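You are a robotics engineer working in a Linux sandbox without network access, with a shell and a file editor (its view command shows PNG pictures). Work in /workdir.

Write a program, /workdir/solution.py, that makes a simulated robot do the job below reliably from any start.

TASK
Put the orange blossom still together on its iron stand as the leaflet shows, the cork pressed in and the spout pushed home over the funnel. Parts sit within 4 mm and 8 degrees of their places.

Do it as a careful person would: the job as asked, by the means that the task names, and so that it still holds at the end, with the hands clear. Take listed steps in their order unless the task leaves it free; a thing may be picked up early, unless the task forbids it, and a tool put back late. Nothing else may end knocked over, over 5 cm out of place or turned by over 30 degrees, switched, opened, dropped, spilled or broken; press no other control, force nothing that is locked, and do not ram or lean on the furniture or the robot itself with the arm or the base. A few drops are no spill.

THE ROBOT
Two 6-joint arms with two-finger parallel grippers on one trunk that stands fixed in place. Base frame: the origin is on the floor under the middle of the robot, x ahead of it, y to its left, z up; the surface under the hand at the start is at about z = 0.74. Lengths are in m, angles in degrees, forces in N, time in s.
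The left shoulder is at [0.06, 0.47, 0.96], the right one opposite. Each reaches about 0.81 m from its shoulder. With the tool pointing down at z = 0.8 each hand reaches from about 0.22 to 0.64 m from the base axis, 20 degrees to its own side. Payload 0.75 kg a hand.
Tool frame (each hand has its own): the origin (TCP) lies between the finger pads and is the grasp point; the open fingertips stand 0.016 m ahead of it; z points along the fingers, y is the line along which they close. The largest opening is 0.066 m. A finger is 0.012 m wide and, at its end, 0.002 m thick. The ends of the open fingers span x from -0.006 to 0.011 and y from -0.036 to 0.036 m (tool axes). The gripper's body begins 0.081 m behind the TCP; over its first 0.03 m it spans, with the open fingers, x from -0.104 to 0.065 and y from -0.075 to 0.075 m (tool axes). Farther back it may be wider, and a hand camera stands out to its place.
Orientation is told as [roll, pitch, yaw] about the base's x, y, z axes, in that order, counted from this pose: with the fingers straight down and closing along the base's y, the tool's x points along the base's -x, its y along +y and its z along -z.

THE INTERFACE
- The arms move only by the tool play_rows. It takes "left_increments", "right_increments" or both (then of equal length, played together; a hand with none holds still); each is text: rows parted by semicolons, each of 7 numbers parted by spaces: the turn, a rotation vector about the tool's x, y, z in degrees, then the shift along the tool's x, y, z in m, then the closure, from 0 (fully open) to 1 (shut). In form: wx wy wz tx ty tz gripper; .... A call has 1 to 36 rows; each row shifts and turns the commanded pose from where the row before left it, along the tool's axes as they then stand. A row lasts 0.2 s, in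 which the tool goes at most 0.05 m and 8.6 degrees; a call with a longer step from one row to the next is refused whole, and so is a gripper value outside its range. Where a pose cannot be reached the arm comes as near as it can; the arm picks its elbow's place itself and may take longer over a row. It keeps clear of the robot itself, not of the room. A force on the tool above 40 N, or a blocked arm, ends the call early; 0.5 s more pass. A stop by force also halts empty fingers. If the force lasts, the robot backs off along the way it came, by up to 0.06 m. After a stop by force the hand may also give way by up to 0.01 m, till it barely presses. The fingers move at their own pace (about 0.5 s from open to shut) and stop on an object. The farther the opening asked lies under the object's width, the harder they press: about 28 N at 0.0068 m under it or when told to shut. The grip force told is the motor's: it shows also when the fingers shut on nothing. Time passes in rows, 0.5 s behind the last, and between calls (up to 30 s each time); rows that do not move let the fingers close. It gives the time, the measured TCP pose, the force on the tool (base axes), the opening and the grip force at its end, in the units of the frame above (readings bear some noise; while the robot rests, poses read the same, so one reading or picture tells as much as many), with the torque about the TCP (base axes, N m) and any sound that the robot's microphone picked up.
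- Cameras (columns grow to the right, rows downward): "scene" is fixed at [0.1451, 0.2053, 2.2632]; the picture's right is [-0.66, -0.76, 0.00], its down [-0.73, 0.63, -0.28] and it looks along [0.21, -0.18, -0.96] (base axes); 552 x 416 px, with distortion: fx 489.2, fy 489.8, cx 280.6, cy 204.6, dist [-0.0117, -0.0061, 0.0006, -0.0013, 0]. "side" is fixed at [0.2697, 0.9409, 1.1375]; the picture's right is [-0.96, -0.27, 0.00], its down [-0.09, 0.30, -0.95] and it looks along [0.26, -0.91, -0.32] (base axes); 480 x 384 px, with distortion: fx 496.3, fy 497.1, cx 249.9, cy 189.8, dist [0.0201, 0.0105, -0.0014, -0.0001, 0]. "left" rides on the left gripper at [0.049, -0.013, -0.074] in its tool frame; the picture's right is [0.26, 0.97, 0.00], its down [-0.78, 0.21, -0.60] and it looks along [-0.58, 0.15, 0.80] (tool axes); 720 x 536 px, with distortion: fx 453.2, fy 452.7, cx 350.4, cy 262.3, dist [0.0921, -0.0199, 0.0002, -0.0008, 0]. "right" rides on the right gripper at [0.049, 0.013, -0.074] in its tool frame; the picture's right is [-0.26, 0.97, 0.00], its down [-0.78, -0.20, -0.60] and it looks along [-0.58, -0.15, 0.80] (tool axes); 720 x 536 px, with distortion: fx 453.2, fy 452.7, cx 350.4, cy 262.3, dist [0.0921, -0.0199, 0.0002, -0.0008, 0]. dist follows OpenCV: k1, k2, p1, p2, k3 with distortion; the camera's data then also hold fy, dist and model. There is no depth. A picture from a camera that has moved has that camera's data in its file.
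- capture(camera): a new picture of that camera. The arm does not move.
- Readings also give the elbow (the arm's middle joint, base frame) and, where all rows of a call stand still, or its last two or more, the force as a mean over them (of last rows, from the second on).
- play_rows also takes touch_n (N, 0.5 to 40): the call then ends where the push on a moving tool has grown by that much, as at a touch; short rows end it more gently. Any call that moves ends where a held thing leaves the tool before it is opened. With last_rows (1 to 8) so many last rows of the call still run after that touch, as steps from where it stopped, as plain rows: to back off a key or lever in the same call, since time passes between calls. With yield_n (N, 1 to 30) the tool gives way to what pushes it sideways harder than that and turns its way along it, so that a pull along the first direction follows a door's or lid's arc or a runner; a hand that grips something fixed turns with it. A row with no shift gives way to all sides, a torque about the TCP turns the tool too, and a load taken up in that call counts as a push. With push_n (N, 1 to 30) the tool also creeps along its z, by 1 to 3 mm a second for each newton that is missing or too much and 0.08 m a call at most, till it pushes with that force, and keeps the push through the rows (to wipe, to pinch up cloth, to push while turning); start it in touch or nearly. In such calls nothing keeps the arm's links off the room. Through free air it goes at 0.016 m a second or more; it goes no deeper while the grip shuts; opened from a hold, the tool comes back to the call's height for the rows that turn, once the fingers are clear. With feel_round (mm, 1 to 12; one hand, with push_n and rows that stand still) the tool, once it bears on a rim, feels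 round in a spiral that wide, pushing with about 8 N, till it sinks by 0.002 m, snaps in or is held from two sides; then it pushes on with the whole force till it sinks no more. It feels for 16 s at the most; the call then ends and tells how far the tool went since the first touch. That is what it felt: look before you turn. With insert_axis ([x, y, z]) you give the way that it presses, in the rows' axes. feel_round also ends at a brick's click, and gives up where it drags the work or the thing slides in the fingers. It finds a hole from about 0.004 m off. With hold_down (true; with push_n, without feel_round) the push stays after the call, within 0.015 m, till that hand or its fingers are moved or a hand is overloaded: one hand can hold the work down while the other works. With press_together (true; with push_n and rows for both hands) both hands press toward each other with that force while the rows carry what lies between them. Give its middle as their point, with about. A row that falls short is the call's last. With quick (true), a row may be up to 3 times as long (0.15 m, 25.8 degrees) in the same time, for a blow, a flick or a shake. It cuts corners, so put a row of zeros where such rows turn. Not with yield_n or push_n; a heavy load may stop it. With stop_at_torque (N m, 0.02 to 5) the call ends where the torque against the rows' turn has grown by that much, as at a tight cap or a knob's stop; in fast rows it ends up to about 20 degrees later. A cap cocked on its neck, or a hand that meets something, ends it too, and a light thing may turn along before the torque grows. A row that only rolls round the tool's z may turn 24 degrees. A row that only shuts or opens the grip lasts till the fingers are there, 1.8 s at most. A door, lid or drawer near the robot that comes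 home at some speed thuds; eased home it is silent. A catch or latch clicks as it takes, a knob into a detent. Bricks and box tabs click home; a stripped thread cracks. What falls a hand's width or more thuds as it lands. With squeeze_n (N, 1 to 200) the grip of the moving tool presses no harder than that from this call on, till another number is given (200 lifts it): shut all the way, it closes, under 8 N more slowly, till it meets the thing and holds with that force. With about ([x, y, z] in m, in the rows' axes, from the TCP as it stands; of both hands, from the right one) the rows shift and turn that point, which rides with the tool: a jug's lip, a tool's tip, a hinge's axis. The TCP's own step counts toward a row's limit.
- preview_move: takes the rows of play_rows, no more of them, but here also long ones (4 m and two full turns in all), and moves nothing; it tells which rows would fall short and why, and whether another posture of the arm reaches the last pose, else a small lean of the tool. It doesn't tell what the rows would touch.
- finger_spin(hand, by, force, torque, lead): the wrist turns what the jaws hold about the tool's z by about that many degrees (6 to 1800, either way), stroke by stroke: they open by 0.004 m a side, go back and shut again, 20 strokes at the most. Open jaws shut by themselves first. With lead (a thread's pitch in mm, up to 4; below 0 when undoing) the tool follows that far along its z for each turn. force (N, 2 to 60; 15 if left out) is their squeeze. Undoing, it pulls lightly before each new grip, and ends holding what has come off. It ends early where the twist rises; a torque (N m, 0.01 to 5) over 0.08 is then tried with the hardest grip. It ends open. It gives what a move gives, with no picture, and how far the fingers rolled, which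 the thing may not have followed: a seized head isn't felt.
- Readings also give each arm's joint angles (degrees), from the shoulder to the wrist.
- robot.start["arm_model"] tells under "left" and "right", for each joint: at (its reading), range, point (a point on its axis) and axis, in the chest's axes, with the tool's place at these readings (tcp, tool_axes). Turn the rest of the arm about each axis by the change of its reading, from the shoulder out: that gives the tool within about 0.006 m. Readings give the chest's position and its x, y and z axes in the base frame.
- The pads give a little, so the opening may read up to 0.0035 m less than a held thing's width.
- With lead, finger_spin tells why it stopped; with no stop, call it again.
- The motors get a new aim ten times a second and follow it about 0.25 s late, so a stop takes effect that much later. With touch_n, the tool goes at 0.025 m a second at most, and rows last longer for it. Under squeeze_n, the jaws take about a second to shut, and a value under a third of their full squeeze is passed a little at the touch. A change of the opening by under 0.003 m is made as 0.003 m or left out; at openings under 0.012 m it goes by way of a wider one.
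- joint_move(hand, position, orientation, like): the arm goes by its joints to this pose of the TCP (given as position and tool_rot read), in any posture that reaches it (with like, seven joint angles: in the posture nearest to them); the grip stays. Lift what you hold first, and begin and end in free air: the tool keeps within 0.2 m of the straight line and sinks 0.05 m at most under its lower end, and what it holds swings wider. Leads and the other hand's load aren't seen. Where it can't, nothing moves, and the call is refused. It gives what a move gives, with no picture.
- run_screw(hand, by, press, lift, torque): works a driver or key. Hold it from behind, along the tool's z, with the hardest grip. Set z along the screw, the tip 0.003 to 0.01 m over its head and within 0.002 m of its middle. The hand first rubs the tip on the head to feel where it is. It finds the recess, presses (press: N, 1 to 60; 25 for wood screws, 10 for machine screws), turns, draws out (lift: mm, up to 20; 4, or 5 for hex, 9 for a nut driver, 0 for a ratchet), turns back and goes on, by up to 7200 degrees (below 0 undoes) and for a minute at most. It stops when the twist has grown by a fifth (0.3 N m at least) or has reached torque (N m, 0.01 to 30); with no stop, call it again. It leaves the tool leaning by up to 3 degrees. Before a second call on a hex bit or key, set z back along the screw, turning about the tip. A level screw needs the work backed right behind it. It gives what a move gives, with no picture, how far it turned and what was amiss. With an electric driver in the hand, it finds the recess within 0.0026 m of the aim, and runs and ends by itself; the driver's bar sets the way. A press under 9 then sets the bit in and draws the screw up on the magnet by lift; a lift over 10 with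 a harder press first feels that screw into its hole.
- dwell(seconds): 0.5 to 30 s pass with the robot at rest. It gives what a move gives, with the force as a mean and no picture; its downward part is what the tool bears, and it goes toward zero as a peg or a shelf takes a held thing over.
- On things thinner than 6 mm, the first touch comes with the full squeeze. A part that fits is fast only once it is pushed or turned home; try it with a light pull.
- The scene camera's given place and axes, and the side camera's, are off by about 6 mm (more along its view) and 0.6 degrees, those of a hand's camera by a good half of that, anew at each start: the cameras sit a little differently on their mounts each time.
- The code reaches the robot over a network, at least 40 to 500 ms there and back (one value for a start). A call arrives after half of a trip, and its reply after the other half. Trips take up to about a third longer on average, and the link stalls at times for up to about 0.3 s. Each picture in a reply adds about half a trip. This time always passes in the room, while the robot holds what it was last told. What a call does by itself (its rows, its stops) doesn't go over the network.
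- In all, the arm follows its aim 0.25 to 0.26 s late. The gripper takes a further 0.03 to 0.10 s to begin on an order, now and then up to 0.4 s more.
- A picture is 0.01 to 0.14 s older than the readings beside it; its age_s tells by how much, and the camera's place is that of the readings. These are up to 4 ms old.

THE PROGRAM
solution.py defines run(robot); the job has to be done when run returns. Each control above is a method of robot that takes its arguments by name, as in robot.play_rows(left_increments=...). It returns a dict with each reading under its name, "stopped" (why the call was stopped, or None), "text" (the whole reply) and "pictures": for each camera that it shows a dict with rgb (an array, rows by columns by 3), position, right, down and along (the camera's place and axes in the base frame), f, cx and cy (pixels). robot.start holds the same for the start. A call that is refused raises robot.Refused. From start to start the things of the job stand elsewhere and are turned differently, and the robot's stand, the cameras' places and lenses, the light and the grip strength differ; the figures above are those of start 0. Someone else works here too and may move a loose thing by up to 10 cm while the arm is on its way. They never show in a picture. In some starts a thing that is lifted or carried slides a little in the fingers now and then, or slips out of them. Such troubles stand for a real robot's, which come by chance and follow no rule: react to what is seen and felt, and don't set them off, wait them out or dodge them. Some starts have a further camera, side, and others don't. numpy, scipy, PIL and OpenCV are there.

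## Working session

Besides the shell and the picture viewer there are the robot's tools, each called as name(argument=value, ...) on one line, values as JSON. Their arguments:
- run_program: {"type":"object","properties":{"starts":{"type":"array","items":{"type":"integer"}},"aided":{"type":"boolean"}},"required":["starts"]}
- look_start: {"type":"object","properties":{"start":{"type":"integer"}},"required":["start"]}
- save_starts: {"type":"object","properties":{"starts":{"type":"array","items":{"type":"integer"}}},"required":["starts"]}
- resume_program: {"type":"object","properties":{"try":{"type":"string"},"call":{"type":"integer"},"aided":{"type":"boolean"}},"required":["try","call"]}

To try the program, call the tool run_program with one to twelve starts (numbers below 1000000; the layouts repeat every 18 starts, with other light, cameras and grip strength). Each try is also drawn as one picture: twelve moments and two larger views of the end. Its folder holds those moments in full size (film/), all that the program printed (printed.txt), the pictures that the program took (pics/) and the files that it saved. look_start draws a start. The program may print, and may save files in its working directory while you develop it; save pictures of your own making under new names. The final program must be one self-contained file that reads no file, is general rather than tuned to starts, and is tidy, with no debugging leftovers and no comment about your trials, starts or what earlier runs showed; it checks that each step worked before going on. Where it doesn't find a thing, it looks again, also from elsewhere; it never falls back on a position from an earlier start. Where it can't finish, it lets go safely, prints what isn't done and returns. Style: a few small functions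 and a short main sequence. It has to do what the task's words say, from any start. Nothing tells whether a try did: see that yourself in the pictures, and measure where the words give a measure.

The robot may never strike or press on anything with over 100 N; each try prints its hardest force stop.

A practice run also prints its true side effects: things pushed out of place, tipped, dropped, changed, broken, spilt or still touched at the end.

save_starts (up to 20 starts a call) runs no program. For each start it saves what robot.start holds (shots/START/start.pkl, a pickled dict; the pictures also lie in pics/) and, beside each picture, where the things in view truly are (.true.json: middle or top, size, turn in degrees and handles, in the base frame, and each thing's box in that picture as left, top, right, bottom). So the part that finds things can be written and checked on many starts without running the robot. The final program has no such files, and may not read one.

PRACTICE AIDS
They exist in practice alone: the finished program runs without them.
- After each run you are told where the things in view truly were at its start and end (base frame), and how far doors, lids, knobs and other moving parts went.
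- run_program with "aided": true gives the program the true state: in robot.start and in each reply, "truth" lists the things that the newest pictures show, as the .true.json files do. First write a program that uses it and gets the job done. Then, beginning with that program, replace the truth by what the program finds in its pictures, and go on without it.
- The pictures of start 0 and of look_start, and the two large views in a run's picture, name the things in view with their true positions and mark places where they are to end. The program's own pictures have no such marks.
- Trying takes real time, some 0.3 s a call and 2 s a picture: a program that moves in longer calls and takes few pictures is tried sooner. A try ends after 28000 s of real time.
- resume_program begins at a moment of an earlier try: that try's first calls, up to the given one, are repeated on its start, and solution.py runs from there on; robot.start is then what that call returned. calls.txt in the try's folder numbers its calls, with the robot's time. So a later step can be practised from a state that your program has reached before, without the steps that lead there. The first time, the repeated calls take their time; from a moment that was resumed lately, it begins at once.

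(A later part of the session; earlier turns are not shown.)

```bash
cd /workdir && wc -l src/*.py && cat src/k_seat.py
```

```text
   120 src/a_head.py
   160 src/b_shape.py
    76 src/c0_kin.py
    98 src/c1_parts.py
   136 src/d_things.py
   216 src/e_view.py
   135 src/f_arm.py
   214 src/g_bench.py
   161 src/h_find.py
   202 src/i_plan.py
   147 src/j_hands.py
   242 src/k_seat.py
   175 src/l_stand.py
   120 src/m_main.py
  2202 total


# ---------------------------------------------------------------- seating parts

HARDEST = 36   # N, as the motors tell it
TIP = mm(4, 0, 16)


def ideal(part):
    """A part's pose if it and all under it sat just in the middle of their seats."""
    return ideal(part.parent) @ part.kind.seat if part.parent else part.at


def displaced(bench):
    """Whether the stand is still empty, and has left the place to which it was brought."""
    stand = bench.parts["stand"]
    return bench.parts[ORDER[0]].parent is not stand and (stand.lost or misfit(stand, bench.berth)[0] > 0.025)


class Seating:
    """Brings a held part into its seat, under the other hand's camera."""

    def __init__(self, bench, leg):
        self.bench, self.leg, self.arm, self.helper, self.part = bench, leg, leg.arm, bench.other(leg.arm), leg.arm.held
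        entry = self.part.kind.seat[:3, :3] @ self.part.kind.entry[:3, 3]
        self.way, self.depth, self.bearings = unit(entry), norm(entry), []
        self.end = 0.001 if self.part.name == "cork" else -0.002   # the cork is pressed home later

    def target(self, off):
        """The part's pose that far short of its seat. Once inside, it leans to the side where the still's axis is."""
        support = self.leg.support
        stacked = off < self.depth - 0.003 and not self.part.kind.seat[:2, 3].any()
        inward = np.clip((ideal(support) - support.at)[:3, 3], -0.0012, 0.0012) * (1, 1, 0)
        return shifted(support.at @ pose(off * self.way) @ self.leg.local, stacked * inward)

    def offset(self):
        """How far the part's foot is short of its seat and beside the way to it, and how far the part is turned."""
        along = (apply(inv(self.leg.support.at), self.part.at[:3, 3]) - self.leg.local[:3, 3]) @ self.way
        return along, norm((self.part.at - self.target(along))[:3, 3]), misfit(self.part, self.target(0))[2]

    def advance(self, off, pace=0.003):
        self.bench.move({self.arm: self.target(off) @ self.arm.grip}, pace)

    def watch(self, off):
        """Takes the other hand's camera to a new view of the part's foot."""
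        reach = 0.15 + 1.3 * self.part.shape.radius
        self.bearings.append(self.bench.watch(self.helper, self.target(off)[:3, 3], reach, 25, self.bearings[-2:]))

    def look(self, slip=SLIP / 4):
        """Finds the part and its support with both hands' cameras, allowing for a slide in the fingers."""
        stand, seen = self.bench.parts["stand"], []
        for more in (1, 4, 10):
            if self.part not in seen:
                self.arm.pad.loosen(slip * more)
            elif more > 1:
                stand.loosen(more * spread((2, 2, 0), (0, 0, 1)))
            seen = self.bench.look(self.helper) + self.bench.look(self.arm)
            if not self.arm.holds():
                raise Trouble(f"the {self.part.name} has left the fingers")
            if displaced(self.bench):
                raise Trouble("the stand isn't where it was")
            if self.part in seen and (self.leg.support in seen or self.leg.support.parent in seen):
                return
        raise Trouble(f"the {self.part.name} doesn't show over its seat")

    def line_up(self):
        """Holds the part just off its entry, as seen from two sides."""
        for off, slip in ((0.018, SLIP / 2), (0.007, SLIP / 4)):
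            self.watch(self.depth + off)
            self.look(slip)
            self.advance(self.depth + off, 0.006)
        for _ in range(5):
            self.look()
            along, across, turned = self.offset()
            if across < 0.0014 and along < self.depth + 0.009 and turned < 2.5:
                break
            self.advance(self.depth + 0.005)
        self.arm.free_sag = self.arm.sag

    def lower(self):
        """Moves the part in by short steps, till it goes no farther."""
        stuck = 0
        for _ in range(30):
            before = self.offset()[0]
            self.advance(max(before - (0.006 if before > self.depth - 0.008 else 0.01), self.end))
            stuck = stuck + 1 if before - self.offset()[0] < 0.0015 else 0
            if stuck == 2 or self.offset()[0] < self.end + 0.0007:
                break
        self.arm.tool.loosen(WOBBLE / 2)

    def rise(self, off):
        self.bench.relax(self.arm)
        way = self.leg.support.at[:3, :3] @ self.way
        self.bench.move({self.arm: shifted(self.arm.tool.at, way * (off - self.offset()[0]))}, within=0.003, tries=2)

    def true_enough(self, attempt):
        """Whether the part lies well enough in its seat, asking less with each attempt."""
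        _, across, turned = self.offset()
        swung = abs(heading((inv(self.target(0)) @ self.part.at)[:3, 0])) * (self.part.name == "cooler")
        return self.bench.snapped and self.part.name == "cork" or (
            across < 0.002 + 0.0005 * attempt and turned < 3.5 + 0.5 * attempt and swung < 1 + 0.5 * attempt)

    def run(self):
        """Seats the part and lets it go once it is seen to sit; tells whether it still shows then."""
        self.bench.travel(self.arm, self.target(self.depth + 0.04) @ self.arm.grip)
        self.line_up()
        for attempt in range(5):
            self.lower()
            self.look(SLIP / 2)
            home = self.offset()[0] < max(self.end + 0.003, 0.0025)
            if home and self.true_enough(attempt):
                let_go(self.bench, self.arm, self.leg.support)
                settle(self.leg.support)
                return self.part in self.bench.look(self.helper) + self.bench.look(self.arm)
            self.rise(0.005 if home else self.depth + 0.016)
            if not home:
                self.line_up()
        raise Trouble(f"the {self.part.name} doesn't go into its seat")


def sits(bench, part, slack=0):
    """Whether a part is in its seat."""
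    support = bench.parts[part.kind.support]
    across, height, turned = misfit(part, support.at @ part.kind.seat)
    widest = 0.0027 if part.name == "spout" else 0.0035
    return part.parent is support and across < widest + slack and abs(height) < 0.004 and turned < 6.5


def settle(part):
    """Takes a part in its seat and those under it to stand square, but perhaps nudged a little."""
    if part.parent is None:
        return part.loosen(spread((1, 1, 0), (0, 0, 0.5)))
    settle(part.parent)
    seat, middle = part.kind.seat, part.shape.middle
    shift = np.clip(apply(part.local, middle) - apply(seat, middle), -0.003, 0.003) * (1, 1, 0)
    yaw = 0 if part.round else heading(part.local[:3, 0])
    unsure = spread((1.2, 1.2, 0.4), (0.15, 0.15, 0 if part.round else 1.5))
    part.put(part.parent, shifted(seat @ turn(2, yaw), shift), spread(1.5, 4) if part.name == "spout" else unsure)


def carry(bench, part, leg):
    """Takes a part to the end of a leg; tells whether it was seen in its seat then."""
    if leg.ease < 0.1:
        raise Trouble(f"no hand can carry the {part.name}")
    take(bench, leg.arm, part, leg.grip)
    lift(bench, leg.arm)
    return Seating(bench, leg).run() if leg.support else set_down(bench, leg.arm, leg.local)


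def make_ready(bench, part):
    """Finds a part on the table, and slides it nearer if it is too heavy to lift at arm's length."""
    inspect(bench, part)
    drag = Planner(bench, part).drag()
    if drag:
        arm, grip, track, swept = drag
        for other in swept:
            persist(bench, put_aside, other, [apply(track, part.shape.skin * (1, 1, 0)).reshape(-1, 3)])
        pull(bench, arm, part, grip, track)
        inspect(bench, part)


def put_aside(bench, part, keep_off=()):
    make_ready(bench, part)
    carry(bench, part, Planner(bench, part).aside(keep_off))
    return True


def sort_out(bench, part):
    """While the still isn't yet in the way, moves a part to where one hand can later take it to its seat."""
    ease = Planner(bench, part).foresight().to_seat(part.at).ease
    if ease > 0.35 or Planner(bench, part).aside().ease < max(ease + 0.15, DOABLE + 0.05):
        return True
    return not put_aside(bench, part)


def found_seated(bench, part):
    """Has a close look at a part that may be on its support already; tells whether it sits."""
    settle(part.parent)
    part.loosen(spread(3, 3))
    if not review(bench, part):
        give_up_for_lost(part)
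    return sits(bench, part)


def bring(bench, part):
    """Makes room at a part's seat and carries it there, or a stage nearer; tells whether it sits."""
    survey(bench)
    if displaced(bench):
        persist(bench, shift_stand, bench.parts["stand"])
    hindering, keep_off = Planner(bench, part).hindrances()
    for other in hindering:
        persist(bench, put_aside, other, keep_off)
    if part.parent is None:
        make_ready(bench, part)
    return carry(bench, part, Planner(bench, part).plan()) and sits(bench, part)


def fit(bench, part):
    """Tries to get a part into its seat; tells whether it sits."""
    seated = part.parent and found_seated(bench, part) or bring(bench, part)
    if seated:
        settle(part)
    return seated


def press_down(bench, arm):
    """Pushes down harder and harder, till something snaps home or gives way."""
    start, arm.free_sag = arm.tool.at, arm.sag
    for _ in range(45):
        sunk = (start - arm.tool.at)[2, 3]
        if bench.snapped or sunk > 0.014 or abs(arm.force[2]) > HARDEST:
            break
        bench.move({arm: shifted(start, -(sunk + 0.003) * UP)}, 0.002)
    bench.relax(arm)
    bench.move({arm: shifted(arm.tool.at, 0.04 * UP)}, 0.008)


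def press_cork(bench, cork):
    """Presses the cork home from above, with the fingertips; tells whether it has snapped in."""
    if bench.snapped:
        return True
    if bench.troubles:
        persist(bench, fit, cork)
    tools = mm(0, 0, 27) @ pointing(*grid(range(0, 360, 15), (0, 10, 20, 30), (0, 180))) @ inv(TIP)
    room = Room(bench, [cork])
    eases = {arm: np.minimum(*(ease_of(arm, cork.at @ mm(0, 0, z) @ tools, 0.03, room) for z in (0, 40)))
             - 0.5 * tools[:, 2, 2] + 0.05 * bench.whim(len(tools)) for arm in bench.arms}
    arm = max(eases, key=lambda arm: eases[arm].max())
    tool = tools[eases[arm].argmax()]
    bench.park(bench.other(arm))
    arm.opening = 0.03
    bench.travel(arm, cork.at @ mm(0, 0, 40) @ tool)
    sight(bench, arm, cork)
    bench.move({arm: cork.at @ mm(0, 0, 14) @ tool}, 0.008, 0.003, tries=2)
    sight(bench, arm, cork)
    bench.grip(arm, 0.004)
    bench.move({arm: cork.at @ mm(0, 0, 5) @ tool}, within=0.002, tries=3)
    press_down(bench, arm)
    settle(cork)
    if not bench.snapped:
        raise Trouble("the cork didn't snap home")
    return True
```

```bash
cd /workdir && cat src/g_bench.py
```

```text
# ---------------------------------------------------------------- the robot at its table

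FAR = 0.70                                             # the leaflet and the wall stand beyond this x
TRUNK = 0.19, 0.89                                     # the robot's own body fills the room behind this x, under this z
LEVERS = np.radians([0.6, 0.6, 0.45, 0.3, 0.3, 0.3])   # about how far a degree of each joint carries the hand


class Room:
    """What an arm has to keep clear of: the trunk, the table, the parts on it and perhaps the other arm."""

    def __init__(self, bench, skip=(), arm=None):
        self.skins = [part.skin() for part in bench.parts.values() if part not in skip]
        self.tree = cKDTree(np.vstack(self.skins))
        self.floor = TABLE + (0 if bench.surveyed else 0.12)
        self.arm = np.c_[*arm.balls(arm.joints.angles, arm.gap)[:2]][np.r_[:FINGER_BALLS:4, FINGER_BALLS:FINGER_BALLS + 19]] if arm else None

    def around(self, places, radii):
        """The free distance round each ball."""
        free = np.minimum(self.tree.query(places, distance_upper_bound=0.1)[0], places[..., 2] - self.floor)
        free = np.minimum(free, (places[..., ::2] - TRUNK).max(-1))
        if self.arm is not None:
            gaps = cdist(places.reshape(-1, 3), self.arm[:, :3]) - self.arm[:, 3]
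            free = np.minimum(free, gaps.min(1).reshape(free.shape))
        return free - radii


class Bench:
    """The robot, and all that it knows of its arms and the things before it."""

    def __init__(self, robot):
        self.robot, self.doubt, self.surveyed, self.snapped, self.troubles = robot, Doubt(), False, False, 0
        self.top, self.berth = free_top(robot.start["pictures"]["scene"]), None   # the berth is the stand's chosen pose
        self.arms = [Arm(self.doubt, name, side, robot.start) for name, side in (("left", 1), ("right", -1))]
        self.parts = {name: Part(self.doubt, name) for name in KINDS}

    def other(self, arm):
        return self.arms[arm is self.arms[0]]

    def whim(self, count):
        """Chance numbers to add to costs, so that a step that went wrong is tried in another way."""
        return min(self.troubles, 3) * CHANCE.random(count)

    def play(self, paths):
        """Runs the arms along paths of joint angles, one row for each."""
        commands = in_short_steps([arm.aim for arm in paths], [arm.commands(path) for arm, path in paths.items()])
        for first in range(0, len(commands[0]), 36):
            aims = {arm: arm.aim for arm in paths}
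            rows = {arm.name + "_increments": "; ".join(arm.rows(c[first:first + 36])) for arm, c in zip(paths, commands)}
            try:
                reply = self.robot.play_rows(**rows)
            except self.robot.Refused as why:
                for arm in paths:
                    arm.aim = aims[arm]
                raise Trouble(f"a move was refused ({why})") from why
            self.snapped |= "snap" in str(reply.get("heard"))
            for arm in self.arms:
                arm.read(reply)
            cut_short = reply["stopped"] or next((key for key in reply if "out of reach" in key), None)
            if cut_short:
                for arm in paths:
                    self.regain(arm)
                raise Trouble(f"the arm stopped ({cut_short})")

    def regain(self, arm):
        """Tells an arm outright to rest where it is, since a stop leaves its command unknown."""
        arm.sag = arm.free_sag
        angles = arm.joints.read + arm.sag
        arm.aim = links(arm.side, angles)[6]
        turned = Rotation.from_matrix(arm.aim[:3, :3] @ DOWNWARD).as_euler("xyz", degrees=True)
        try:
            arm.read(self.robot.joint_move(hand=arm.name, position=arm.aim[:3, 3].tolist(), orientation=turned.tolist(),
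                                           like=np.insert(angles, 2, 0).tolist()))
        except self.robot.Refused:
            arm.aim = links(arm.side, arm.joints.read)[6]

    def follow(self, paths):
        """Runs the arms along paths and learns how far their joints sag under what they bear."""
        before = {arm: arm.joints.read for arm in paths}
        self.play(paths)
        for arm in paths:
            arm.learn(arm.joints.read - before[arm])

    def move(self, tools, pace=0.004, within=0.001, tries=1):
        """Takes arms straight to their poses, by pace metres a row; further tries make up for what is missing."""
        for _ in range(tries):
            count = int(max(arm.distance(tool) for arm, tool in tools.items()) / pace) + 1
            self.follow({arm: arm.line(tool, count) for arm, tool in tools.items()})
            if all(arm.distance(tool) < within for arm, tool in tools.items()):
                return

    def relax(self, arm):
        """Stops an arm from pressing on anything: it is commanded as it last was in free air."""
        arm.sag = arm.free_sag
        self.play({arm: [arm.joints.angles] * 3})

    def grip(self, arm, opening):
        arm.opening = min(opening, WIDEST)
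        self.play({arm: [arm.joints.angles] * 4})

    def travel(self, arm, tool):
        """Goes to a pose by the shortest way that keeps well clear of everything."""
        start, end = arm.joints.angles, arm.solve(tool)
        room = Room(self, [arm.held], self.other(arm))
        load = None if arm.held is None else apply(inv(arm.grip), thinned(arm.held.shape.skin, 0.02))
        gap = max(arm.gap, arm.opening)
        places, radii, _ = arm.balls(np.array([start, end]), gap, load)
        least, far = min(0.012, room.around(places, radii).min() - 0.003), max(FAR, (places[..., 0] + radii).max())
        best = (np.inf, None)
        for corners in sorted(detours(arm, start, end), key=length):
            if length(corners) >= best[0]:
                break
            path = strung(corners, 0.015)
            places = arm.balls(path, gap, load)[0]
            free = room.around(places, radii).min(1)
            beyond = np.maximum((places[..., 0] + radii).max(1) - far, 0)
            cost = length(corners) + 4 * (np.maximum(0.04 - free, 0) + beyond).sum() + 200 * max(least - free.min(), 0)
            if arm.held is not None:
                middles = (links(arm.side, path)[:, 6] @ inv(arm.grip))[:, :3, 3]
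                cost += 0.1 * np.maximum(0.8 - arm.reserve(path, WEIGHTS.get(arm.held.name, 0), middles), 0).sum()
            if free.min() > least - 0.006 and cost < best[0]:
                best = (cost, corners)
        if best[1] is None:
            raise Trouble(f"the {arm.name} arm has no free way")
        self.follow({arm: strung(best[1], 0.035 if arm.held is None else 0.025, pause=2)})
        arm.free_sag = arm.sag

    def park(self, arm):
        home = pose((0.32, 0.47 * arm.side, 1.1)) @ pointing(0, 10)
        if norm(change(arm.tool.at, home)[:3]) > 0.04:
            self.travel(arm, home)

    def viewpoint(self, arm, point, reach, steepness, shun=()):
        """A tool pose from which the camera sees a point from about that far and steeply, and not from shunned bearings."""
        bearing, slope, far, spin = grid(range(-135, 136, 15), range(10, 81, 10), reach * np.array([.8, 1, 1.25, 1.6, 2]), range(-90, 91, 30))
        sight = arm.lens.local @ frame((0, -0.2, 1))
        sight = frame(sight[:3, 2], p=sight[:3, 3])
        eyes = pose(point) @ pointing(bearing, 90 - slope, spin) @ mm(0, 0, -1000 * far)
        angles = arm.solve(eyes @ inv(sight))
        cost = abs(slope - steepness) / 25 + 2.5 * abs(np.log(far / reach)) + abs(spin) / 120
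        cost += abs((angles - arm.joints.angles) * LEVERS).max(1) / 2 + np.maximum(15 - arm.leeway(angles), 0) / 15
        cost += sum(np.maximum(60 - abs(wrap(bearing - b)), 0) / 25 for b in shun) + 0.6 * self.whim(len(cost))
        chosen = [i for i in np.argsort(cost) if arm.leeway(angles[i]) > 2][:400]
        room = Room(self, [], self.other(arm))
        places, radii, _ = arm.balls(angles[chosen], WIDEST)
        free = (room.around(places, radii).min(1) > 0.035) & ((places[..., 0] + radii).max(1) < FAR)
        lines = point + unit(eyes[chosen, :3, 3] - point)[:, None] * np.linspace(0.11, 0.8 * reach, 8)[:, None]
        cost = cost[chosen] + np.maximum(0.04 - room.around(lines, 0).min(1), 0) / 0.015
        if not free.any():
            raise Trouble(f"the {arm.name} camera has no free view")
        best = np.array(chosen)[free][cost[free].argmin()]
        return eyes[best] @ inv(sight), bearing[best]

    def watch(self, arm, point, reach=0.24, steepness=30, shun=()):
        """Takes the camera to look at a point; gives the bearing along which it looks."""
        tool, bearing = self.viewpoint(arm, point, reach, steepness, shun)
        arm.opening = WIDEST
        self.travel(arm, tool)
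        return bearing

    def scenery(self, arm):
        """All that may show in the arm's camera."""
        parts = [part for part in self.parts.values() if not part.lost]
        return [*parts, *self.arms[0].fingers, *self.arms[1].fingers, Balls(np.vstack([self.other(arm).bulk(), arm.knuckles()]))]

    def look(self, arm, least=FAIR):
        """Fits the known things in a new picture, the plainest first, and looks for lost ones; gives the parts seen."""
        view = View(self.robot.capture(camera=arm.name)["pictures"][arm.name], arm.lens)
        scenery = self.scenery(arm)
        for thing in (*self.parts.values(), self.arms[0].pad, self.arms[1].pad):
            thing.loosen(spread(0.1, (0.05, 0.05, 0)))
        shown = {thing: Edges(view, thing, scenery, 7) for thing in scenery[:-1] if thing not in arm.fingers}
        scores = {thing: track(view, thing, scenery, FAIR if isinstance(thing, Part) else SURE)
                  for thing in sorted(shown, key=lambda t: -shown[t].weights.sum())
                  if shown[thing].length > (70 if shown[thing].share > 0.12 else 250)}
        bearing = [part.parent for part in self.parts.values()]
        for thing, score in scores.items():
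            if thing.parent is None and thing not in bearing and score < FAIR and shown[thing].share > 0.5:
                thing.lost = True
        lost = [part for part in self.parts.values() if part.lost]
        for _, group in itertools.groupby(sorted(lost, key=rank), rank):
            Search(view, self.scenery(arm), self.top).find(group)
        self.hook(arm, view, scores, shown, lost)
        return [part for part in self.parts.values() if not part.lost and (part in lost or scores.get(part, 0) > least)]

    def hook(self, *a): pass

    def calibrate(self, arm):
        """Finds how the camera sits on the hand, from the open fingers in its picture."""
        view = View(self.robot.capture(camera=arm.name)["pictures"][arm.name], arm.lens)
        jaws = Thing(self.doubt, arm.tool, shape=Shape(*(Prism(*(apply(jaw.local, end) for end in jaw.shape.prisms[0][:2]), HAND)
                                                         for jaw in arm.fingers)))
        return track(view, jaws, [])


def detours(arm, start, end):
    """Ways between two postures, as lists of corners: straight, or raised and drawn in on the way."""
    tools = links(arm.side, np.array([start, end]))[:, 6]
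    inward = unit((shoulder(arm.side) - tools[:, :3, 3]) * (1, 1, 0))
    yield [start, end]
    for lift, pull in zip(*grid((0, 0.04, 0.08, 0.13, 0.19, 0.26), (0, 0.07, 0.15))):
        first, second = np.clip(joints_for(arm.side, shifted(tools, lift * UP + pull * inward)), LOWEST, HIGHEST)
        yield from ([start, first, end], [start, second, end], [start, first, second, end])


def length(corners):
    return abs(np.diff(corners, axis=0) * LEVERS).max(1).sum()


def strung(corners, pace, pause=0):
    """Postures along the corners, pace metres apart, pausing at each."""
    legs = [np.linspace(a, b, 2 + int(length([a, b]) / pace))[1:] for a, b in zip(corners, corners[1:])]
    return np.vstack([np.vstack([leg, *[leg[-1]] * pause]) for leg in legs])
```

```bash
cd /workdir && cat src/i_plan.py
```

```text
# ---------------------------------------------------------------- choosing grips

# One carry of a part: with which arm and grip, and to which pose on which support (None for the table).
Leg = namedtuple("Leg", "ease arm grip support local", defaults=[None] * 4)
STANDOFF = mm(0, 0, -50)
TAKING, LEAVING = 0.028, 0.012   # how much wider than a part the fingers come, and at least go
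EASY, DOABLE = 0.75, 0.2
DETOUR = 0.3                     # the ease that is lost by putting a part down on its way


def easiest(legs):
    return max(legs, key=lambda leg: leg.ease)


def ease_of(arm, tools, gap, room, weight=0, place=None):
    """How comfortably the arm holds each of the poses: 1 with all room it wants, 0 or less if it can't."""
    angles = arm.solve(tools)
    ease = np.minimum(arm.leeway(angles) / 16 + 0.15, 1)
    if weight:
        ease = np.minimum(ease, arm.reserve(angles, weight, place))
    able = ease > 0.1
    if able.any():
        places, radii, wanted = arm.balls(angles[able], gap)
        ease[able] = np.minimum(ease[able], (room.around(places, radii) / wanted).min(1))
    return ease


def hand_room(arm, part, gap, floor=0):
    """For each grip, the share of the room wanted that the hand has from the part itself and from a floor."""
    balls = hand_balls(arm.side, gap)
    places = apply(part.at @ part.kind.grips, balls[:, :3])
    free = np.minimum(cKDTree(part.skin()).query(places, distance_upper_bound=0.1)[0], places[..., 2] - floor)
    return ((free - balls[:, 3]) / balls[:, 4]).min(1)


def under(places, radii):
    """Points on the outlines of balls as seen from above, at the height of their lowest point."""
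    outline = turn(2, np.arange(0, 360, 15))[:, :3, 0] - UP
    return (places[..., None, :] + radii[:, None, None] * outline).reshape(-1, 3)


def loose_parts(bench):
    return [bench.parts[name] for name in ORDER if bench.parts[name].parent is None]


class Planner:
    """Finds how a part gets to its seat: in one carry, or by way of a place on the table."""

    def __init__(self, bench, part, skip=()):
        self.bench, self.part, self.grips, self.support = bench, part, part.kind.grips, bench.parts[part.kind.support]
        self.room, self.seat = Room(bench, [part, *skip]), self.support.at @ part.kind.seat
        self.turns, self.weight = 36 if part.round else 1, WEIGHTS.get(part.name, 0)
        self.wide, self.narrow = np.minimum(part.kind.width / 1000 + np.array([TAKING, LEAVING]), WIDEST)
        self.clear = {arm: hand_room(arm, part, (self.wide + self.narrow) / 2) for arm in bench.arms}
        entry = self.seat[:3, :3] @ part.kind.entry[:3, 3]
        self.taking = {arm: self.ease(arm, part.at, self.wide) for arm in bench.arms}
        self.seating = {arm: self.ease(arm, self.seat, self.narrow, arm.side > 0 or part.name not in LEFT_OF_STILL,
                                       entry + 0.03 * unit(entry)) for arm in bench.arms}

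    def ease(self, arm, at, gap, usable=True, way=0.04 * UP, lifting=True):
        """For each usable grip, the ease of coming to the part at this pose and of taking it that way from there."""
        ease = np.where(usable & (self.clear[arm] > DOABLE), np.minimum(self.clear[arm], 1), -1.0)
        for shift, back in ((0.0015 * UP, UPRIGHT), (0, STANDOFF), (way, UPRIGHT), (0, mm(0, 0, -20))):
            left = ease > 0.1
            if left.any():
                tools = shifted(at, shift) @ self.grips[left] @ back
                ease[left] = np.minimum(ease[left], ease_of(arm, tools, gap, self.room, lifting * self.weight, at[:3, 3]))
        return ease

    def any_turn(self, ease):
        """Grips that differ only by a turn of a round part are as good as the best of them."""
        return np.tile(ease.reshape(self.turns, -1).max(0), self.turns)

    def leg(self, arm, taking, leaving, support, local):
        """The best carry by one arm, from the ease of each grip at both ends."""
        start, whim = self.any_turn(taking), 1 + 0.2 * self.bench.whim(len(taking))
        lean = 1 + self.grips[:, :3, 2] @ local[2, :3]
        last = np.argmax(np.minimum(start, leaving) * whim + 0.1 * (start + leaving) - 0.25 * lean)
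        styles = len(taking) // self.turns
        first = last % styles + styles * np.argmax((taking * whim)[last % styles::styles])
        grip = self.grips[first]
        return Leg(min(taking[first], leaving[last]), arm, grip, support, local @ self.grips[last] @ inv(grip))

    def to_table(self, at):
        """The best carry to a pose on the table."""
        return easiest(self.leg(arm, ease, self.ease(arm, at, self.narrow, self.any_turn(ease) > DOABLE), None, at)
                       for arm, ease in self.taking.items())

    def to_seat(self, at):
        """The best carry from a pose to the seat."""
        return easiest(self.leg(arm, self.ease(arm, at, self.wide, self.any_turn(ease) > DOABLE), ease,
                                self.support, self.part.kind.seat) for arm, ease in self.seating.items())

    def places(self, keep_off=()):
        """Poses on free spots of the table: near, roomy ones on the side of the part's seat first."""
        part, (low, high) = self.part, self.bench.top
        rest = part.kind.rests[int(part.name == "spout" and part.at[2, 1] < 0)]
        skin = apply(rest, part.shape.skin)
        footprint = thinned(filled(skin[ConvexHull(skin[:, :2]).vertices] * (1, 1, 0), 3), 0.012)
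        x, y, yaw = grid(*(np.arange(a, b, 0.015) for a, b in zip(low, high)), range(0, 360, 360 if part.round else 30))
        turned = pose(np.c_[x, y, 0 * x + TABLE]) @ turn(2, yaw)
        points = apply(turned, footprint)[..., :2]
        taken = np.vstack([filled(other, 4) for other in self.room.skins]
                          + [off[off[:, 2] < TABLE + skin[:, 2].max()] for off in keep_off])
        free = cKDTree(thinned(taken[:, :2], 0.004)).query(points, distance_upper_bound=0.05)[0].min(1)
        usable = np.flatnonzero((free > 0.012) & ((points > low + 0.005) & (points < high)).all((1, 2)))
        side = -1 if part.name in ("cooler", "cork", "lid") else 1
        away = np.linalg.norm(turned[:, :2, 3] - shoulder(side)[:2], axis=1)
        cost = np.hypot(x - part.at[0, 3], y - part.at[1, 3]) - 4 * np.minimum(free, 0.05) + 3 * np.maximum(away - 0.56, 0)
        usable = usable[np.argsort(cost[usable] + 0.03 * self.bench.whim(len(usable)))]
        return turned[usable[distinct(x[usable] // 0.04, y[usable] // 0.04, yaw[usable])]] @ rest

    def staging(self, worth, keep_off=()):
        """The carry to the first place that is easy to get to and worth enough, else to the best one."""
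        best = Leg(-1)
        enough = min(EASY, *(0.9 * max(ease.max() for ease in end.values()) for end in (self.taking, self.seating)))
        for count, at in enumerate(self.places(keep_off)):
            leg = self.to_table(at)
            if leg.ease > max(best.ease, 0):
                best = easiest([best, leg._replace(ease=min(leg.ease, worth(at)))])
            if best.ease >= max(enough - count / 4000, DOABLE):
                break
        return best

    def plan(self):
        """The first carry of the easiest way to the seat."""
        direct = self.to_seat(self.part.at)
        if direct.ease > np.clip(max(ease.max() for ease in self.taking.values()) - DETOUR, DOABLE, 0.35):
            return direct
        staged = self.staging(lambda at: self.to_seat(at).ease)
        return staged if staged.ease > direct.ease + (DETOUR if direct.ease > DOABLE else 0.05) else direct

    def foresight(self):
        """The planner for the time when the stand is in place, and all earlier parts are on it."""
        bench, before = self.bench, self.bench.doubt.save()
        bench.parts["stand"].local = bench.berth
        for name in ORDER[:ORDER.index(self.part.name)]:
            bench.parts[name].put(bench.parts[KINDS[name].support], KINDS[name].seat, 0)
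        later = Planner(bench, self.part, loose_parts(bench))
        bench.doubt.restore(before)
        return later

    def aside(self, keep_off=()):
        """The carry to a spot from where the part can go on to its seat later, or at least to the other hand now."""
        later = self.foresight()
        self.seating = later.seating
        return self.staging(lambda at: max(later.to_seat(at).ease, self.to_seat(at).ease - DETOUR, DOABLE + 0.01), keep_off)

    def resting(self, arm):
        """Where the arm can put down the part that it holds."""
        def ease(at):
            tools = at @ np.array([arm.grip, arm.grip @ STANDOFF])
            return ease_of(arm, tools, self.narrow, self.room, self.weight, at[:3, 3]).min()
        places = (at @ turn(2, yaw) for at in self.places() for yaw in range(0, 360, 30 if self.part.round else 360))
        best = Leg(0)
        for at in places:
            best = easiest([best, Leg(ease(at), local=at)])
            if best.ease > EASY:
                break
        if best.local is None:
            raise Trouble(f"there is no room to put the {self.part.name} down")
        return best.local

    def roomiest(self):
        """Of the grips that also fit on the table, the one that is easiest at the seat."""
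        legs = []
        for arm, ease in self.seating.items():
            ease = np.minimum(ease, self.any_turn(hand_room(arm, self.part, self.wide, TABLE)))
            legs.append(Leg(ease.max(), arm, self.grips[ease.argmax()]))
        return easiest(legs)

    def hindrances(self):
        """The loose parts that leave the hand too little room at the seat, and the points that it needs."""
        loose = [part for part in loose_parts(self.bench) if part is not self.part]
        ease, arm, grip, *_ = Planner(self.bench, self.part, loose).roomiest()
        places, radii, wanted = arm.balls(arm.solve(self.seat @ grip @ np.array([UPRIGHT, STANDOFF])), self.narrow)
        near = [part for part in loose if ((cKDTree(part.skin()).query(places)[0] - radii) / wanted).min() < 0.7]
        return near if self.roomiest().ease < 0.6 * ease else [], [under(places, radii + wanted)]

    def drag(self):
        """The pull that brings the part near enough to lift it, unless it is: arm, grip, track and parts in the way."""
        part, arm = self.part, self.bench.arms[int(self.part.at[1, 3] < 0)]
        start = self.ease(arm, part.at, self.wide, lifting=False)
        if max(ease.max() for ease in self.taking.values()) >= min(0.4, 0.7 * start.max()):
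            return None
        others = [other for other in self.bench.parts.values() if other is not part]
        pins, best = (part.at @ self.grips)[:, :3, 3] - part.at[:3, 3], (-np.inf, None)
        for far, off in zip(*grid(np.arange(0.04, 0.19, 0.02), range(-60, 61, 15))):
            way = level(heading(shoulder(arm.side) - part.middle()) + off)
            track = shifted(part.at, np.outer(np.linspace(0, far, 7), way))
            lane = cKDTree(apply(track[1:], thinned(part.shape.skin, 0.008)).reshape(-1, 3))
            swept = [other for other in others if lane.query(other.skin(), distance_upper_bound=0.02)[0].min() < 0.014]
            if set(swept) <= set(loose_parts(self.bench)):
                end = np.minimum(self.ease(arm, track[3], self.narrow, start > 0.1, lifting=False),
                                 self.ease(arm, track[-1], self.narrow, start > 0.1))
                merit = start + np.minimum(end, EASY) + 3 * pins @ way - DETOUR * len(swept) - far
                merit[end < DOABLE] = -np.inf
                if merit.max() > best[0]:
                    best = (merit.max(), (arm, self.grips[merit.argmax()], track, swept))
        return best[1]
```

```bash
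cd /workdir && cat src/j_hands.py src/m_main.py
```

```text
# ---------------------------------------------------------------- finding, taking and leaving parts

def missing(bench):
    return [bench.parts[name] for name in ("stand", *ORDER) if bench.parts[name].lost]


def survey(bench, least=0):
    """Looks for the parts that are lost, in so many pictures at least: first where they were, then all over the table."""
    spots = [(*part.middle()[:2], 0.38) for part in missing(bench) if part.middle()[2] > 0]
    for x, reach, ys in ((0.4, 0.45, (0.5, 0.25, 0.02)), (0.32, 0.34, (0.1, 0.33)), (0.6, 0.45, (0.5, 0.25, 0.02)),
                         (0.47, 0.33, (0.02, 0.2, 0.38, 0.56))):
        spots += [(x, y * side, reach) for side in (1, -1) for y in ys]
    bench.surveyed = False
    try:
        for count, (x, y, reach) in enumerate(spots):
            if missing(bench) or count < least:
                arm = bench.arms[int(y < 0)]
                bench.park(bench.other(arm))
                bench.watch(arm, np.array([x, y, TABLE]), reach, 70)
                bench.look(arm)
    finally:
        bench.surveyed = True
    if missing(bench):
        raise Trouble(f"the {missing(bench)[0].name} can't be found")


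def misfit(part, at):
    """How far a part is off a pose: its middle across and along the vertical, and its turn where that shows."""
    off = part.middle() - apply(at, part.shape.middle)
    return norm(off[:2]), off[2], max(angle(part.at[:3, i], at[:3, i]) for i in ((2,) if part.round else (0, 2)))


def inspect(bench, part):
    """Finds a part on the table afresh and from close by, till two findings agree."""
    for _ in range(3):
        survey(bench)
        before, arm = part.at, bench.arms[int(part.middle()[1] < 0)]
        along = [heading(way * before[:3, 0]) for way in (1, -1) if part.name == "cooler"]
        bench.park(bench.other(arm))
        bench.watch(arm, part.middle(), 0.2 + 1.3 * part.shape.radius, 55, along)
        part.lost = True
        if part not in bench.look(arm):
            part.lost = False
            part.lost = part not in bench.look(arm, SURE)
        across, _, turned = misfit(part, before)
        if not part.lost and across < 0.012 and turned < 12:
            return
    raise Trouble(f"it isn't clear how the {part.name} lies")


def review(bench, part):
    """Looks at a part on the still from several sides; tells whether it showed from two."""
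    bearings = [heading(part.at[:3, 0]) + side for side in (-90, 90) if part.name == "spout"]
    reach, steepness, shown = 0.16 + 1.3 * part.shape.radius, 65 if part.name == "sieve" else 25, 0
    for arm in 2 * bench.arms:
        bearings.append(bench.watch(arm, part.middle(), reach, steepness, bearings[-2:]))
        shown += part in bench.look(arm, (FAIR + SURE) / 2)
        if shown == 2:
            return True
    return False


def sight(bench, arm, part):
    """Makes sure that a part is still where it was, and finds its place more exactly."""
    before = part.at
    if part not in bench.look(arm) or misfit(part, before)[0] > 0.02:
        raise Trouble(f"the {part.name} isn't where it was")


def take(bench, arm, part, grip):
    """Closes the hand on a part."""
    bench.park(bench.other(arm))
    arm.opening = min(part.kind.width / 1000 + TAKING, WIDEST)
    bench.travel(arm, part.at @ grip @ STANDOFF)
    sight(bench, arm, part)
    bench.move({arm: part.at @ grip @ mm(0, 0, -24)}, 0.01, 0.003, tries=2)
    sight(bench, arm, part)
    bench.move({arm: part.at @ grip @ mm(0, 0, -8)}, 0.006)
    bench.move({arm: part.at @ grip}, within=0.002, tries=3)
    bench.grip(arm, 0)
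    arm.hold(part, grip)
    if not arm.holds():
        raise Trouble(f"the fingers missed the {part.name}")


def way_out(bench, part):
    """The shift that takes a part out of its seat if it is in it, else up."""
    seat = bench.parts[part.kind.support].at @ part.kind.seat
    entry, off = seat[:3, :3] @ part.kind.entry[:3, 3], (part.at - seat)[:3, 3]
    way = unit(entry)
    if norm(np.cross(off, way)) < 0.015 and -0.01 < off @ way < norm(entry) + 0.01:
        return entry + (0.025 - off @ way) * way
    return 0.03 * UP


def lift(bench, arm):
    """Lifts the part just taken, and sees how it hangs in the fingers."""
    bench.move({arm: shifted(arm.tool.at, way_out(bench, arm.held))}, 0.006, 0.008, tries=3)
    arm.free_sag = arm.sag
    arm.tool.loosen(WOBBLE)
    if not arm.holds():
        raise Trouble(f"the {arm.held.name} didn't come along")
    bench.look(arm)


def let_go(bench, arm, support):
    """Leaves the part to its support: opens the fingers as wide as there is room, and draws back."""
    part = arm.held
    part.put(support, inv(support.at) @ part.at if support else part.at, spread(2, (1.5, 1.5, 0 if part.round else 2)))
    arm.held, part.fallen = None, False
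    arm.tool.loosen(WOBBLE)
    gaps = np.minimum(part.kind.width / 1000 + np.linspace(LEAVING, TAKING, 3), WIDEST)
    room, tools = Room(bench, [part]), arm.tool.at @ np.array([UPRIGHT, STANDOFF])
    bench.grip(arm, max(gaps, key=lambda gap: min(ease_of(arm, tools, gap, room).min(), 0.7) + 5 * gap))
    back_off(bench, arm)


def back_off(bench, arm):
    """Draws the fingers back from what lies between them."""
    arm.learn(np.zeros(6))
    tool = arm.tool.at
    rise = 0.012 * (UP - tool[2, 1] * tool[:3, 1])
    corners = np.array([tool, shifted(tool @ mm(0, 0, -6), rise), shifted(tool @ STANDOFF, rise)])
    bench.follow({arm: strung(arm.solve(corners), 0.008)})


def set_down(bench, arm, at):
    """Puts the held part down on the table."""
    bench.travel(arm, shifted(at, 0.04 * UP) @ arm.grip)
    arm.pad.loosen(SLIP / 2)
    bench.look(arm)
    bench.move({arm: shifted(at, 0.01 * UP) @ arm.grip}, 0.008, 0.003, tries=2)
    for height in (0.003, -0.003, -0.003):
        bench.move({arm: shifted(at, height * UP) @ arm.grip}, 0.003)
    let_go(bench, arm, None)
    bench.look(arm)


def pull(bench, arm, part, grip, track):
    """Slides a part along a track on the table."""
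    take(bench, arm, part, grip)
    for at in (*track[1:], track[-1]):
        bench.move({arm: at @ grip}, 0.006)
    bench.relax(arm)
    let_go(bench, arm, None)


# ---------------------------------------------------------------- when something goes wrong

def give_up_for_lost(part):
    """Takes a part to have fallen on the table, somewhere under where it was."""
    part.put(None, shifted(part.at, (TABLE - part.skin()[:, 2].min()) * UP), 0)
    part.lost = part.fallen = True


def mourn(bench, part):
    """Allows for a part that has left the fingers: it may lie in or on its seat if it was over that."""
    support = bench.parts.get(part.kind.support)
    if support and misfit(part, support.at @ part.kind.seat)[0] < 0.02 + 0.5 * part.shape.radius:
        part.put(support, part.kind.seat, spread((8, 8, 5), (6, 6, 0 if part.round else 10)))
    else:
        give_up_for_lost(part)


def put_back(bench, arm):
    """Gets rid of a held part: leaves it where it rests, else puts it down on the table."""
    part, support = arm.held, bench.parts.get(arm.held.kind.support)
    across, height, turned = misfit(part, support.at @ part.kind.seat) if support else (np.inf,) * 3
    if across < 0.006 and height < 0.004 and turned < 10:
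        let_go(bench, arm, support)
    elif support is None or part.skin()[:, 2].min() < TABLE + 0.006:
        let_go(bench, arm, None)
    else:
        if Room(bench, [part]).around(part.skin(), 0).min() < 0.01:
            lift(bench, arm)
        set_down(bench, arm, Planner(bench, part).resting(arm))


def free_hands(bench):
    """Gets both hands empty and clear of what they were at."""
    for arm in bench.arms:
        if arm.holds():
            bench.relax(arm)
            put_back(bench, arm)
        elif arm.held or arm.opening < WIDEST:
            if arm.held:
                mourn(bench, arm.held)
            arm.held = None
            bench.relax(arm)
            bench.grip(arm, max(arm.opening, arm.gap + LEAVING))
            back_off(bench, arm)
    return True


def persist(bench, step, *details):
    """Repeats a step till it tells that it is done, and sorts out what goes wrong meanwhile."""
    before, tidy, why = bench.troubles, True, "it doesn't come out right"
    for _ in range(10):
        try:
            if not tidy:
                free_hands(bench)
            tidy = True
            if step(bench, *details):
                bench.troubles = before
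                return
        except Trouble as trouble:
            bench.troubles, tidy, why = bench.troubles + 1, False, trouble
            print(f"Trying again: {why}.")
    raise Failure(why)


# ---------------------------------------------------------------- the job

def get_ready(bench):
    """Learns how the cameras sit, and where everything lies."""
    if not bench.troubles:
        for arm in bench.arms:
            bench.calibrate(arm)
    survey(bench, 6)
    return True


def look_over(bench):
    """Checks the finished still, and seats again what has shifted and carries nothing; tells whether all sits."""
    parts = [bench.parts[name] for name in ORDER]
    for part in parts:
        part.loosen(spread(1.5, 1))
    if not review(bench, parts[-1]):
        persist(bench, fit, parts[-1])
    for part in parts:
        if part.name in ("lid", "funnel", "spout") and not sits(bench, part):
            persist(bench, fit, part)
            return False
        if not sits(bench, part, 0.001):
            raise Trouble(f"the {part.name} doesn't sit well")
    return True


def withdraw(bench):
    for arm in bench.arms:
        arm.opening = WIDEST
        bench.park(arm)
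    return True


def run(robot):
    bench = Bench(robot)
    steps = [("finding the parts", get_ready), ("placing the stand", shift_stand, bench.parts["stand"])]
    steps += [(f"laying out the {name}", sort_out, bench.parts[name]) for name in ("cork", "bottle", "funnel", "spout")]
    for name in ORDER:
        steps.append((f"seating the {name}", fit, bench.parts[name]))
        if name == "cork":
            steps.append(("pressing the cork in", press_cork, bench.parts[name]))
    steps.append(("the last check", look_over))
    try:
        while steps:
            persist(bench, *steps[0][1:])
            del steps[0]
    except Failure as why:
        print(f"Giving up: {why}. Not done: {', '.join(step[0] for step in steps)}.")
    try:
        persist(bench, free_hands) if steps else None
        persist(bench, withdraw)
    except Failure as why:
        print(f"The hands could not be drawn clear: {why}.")
```

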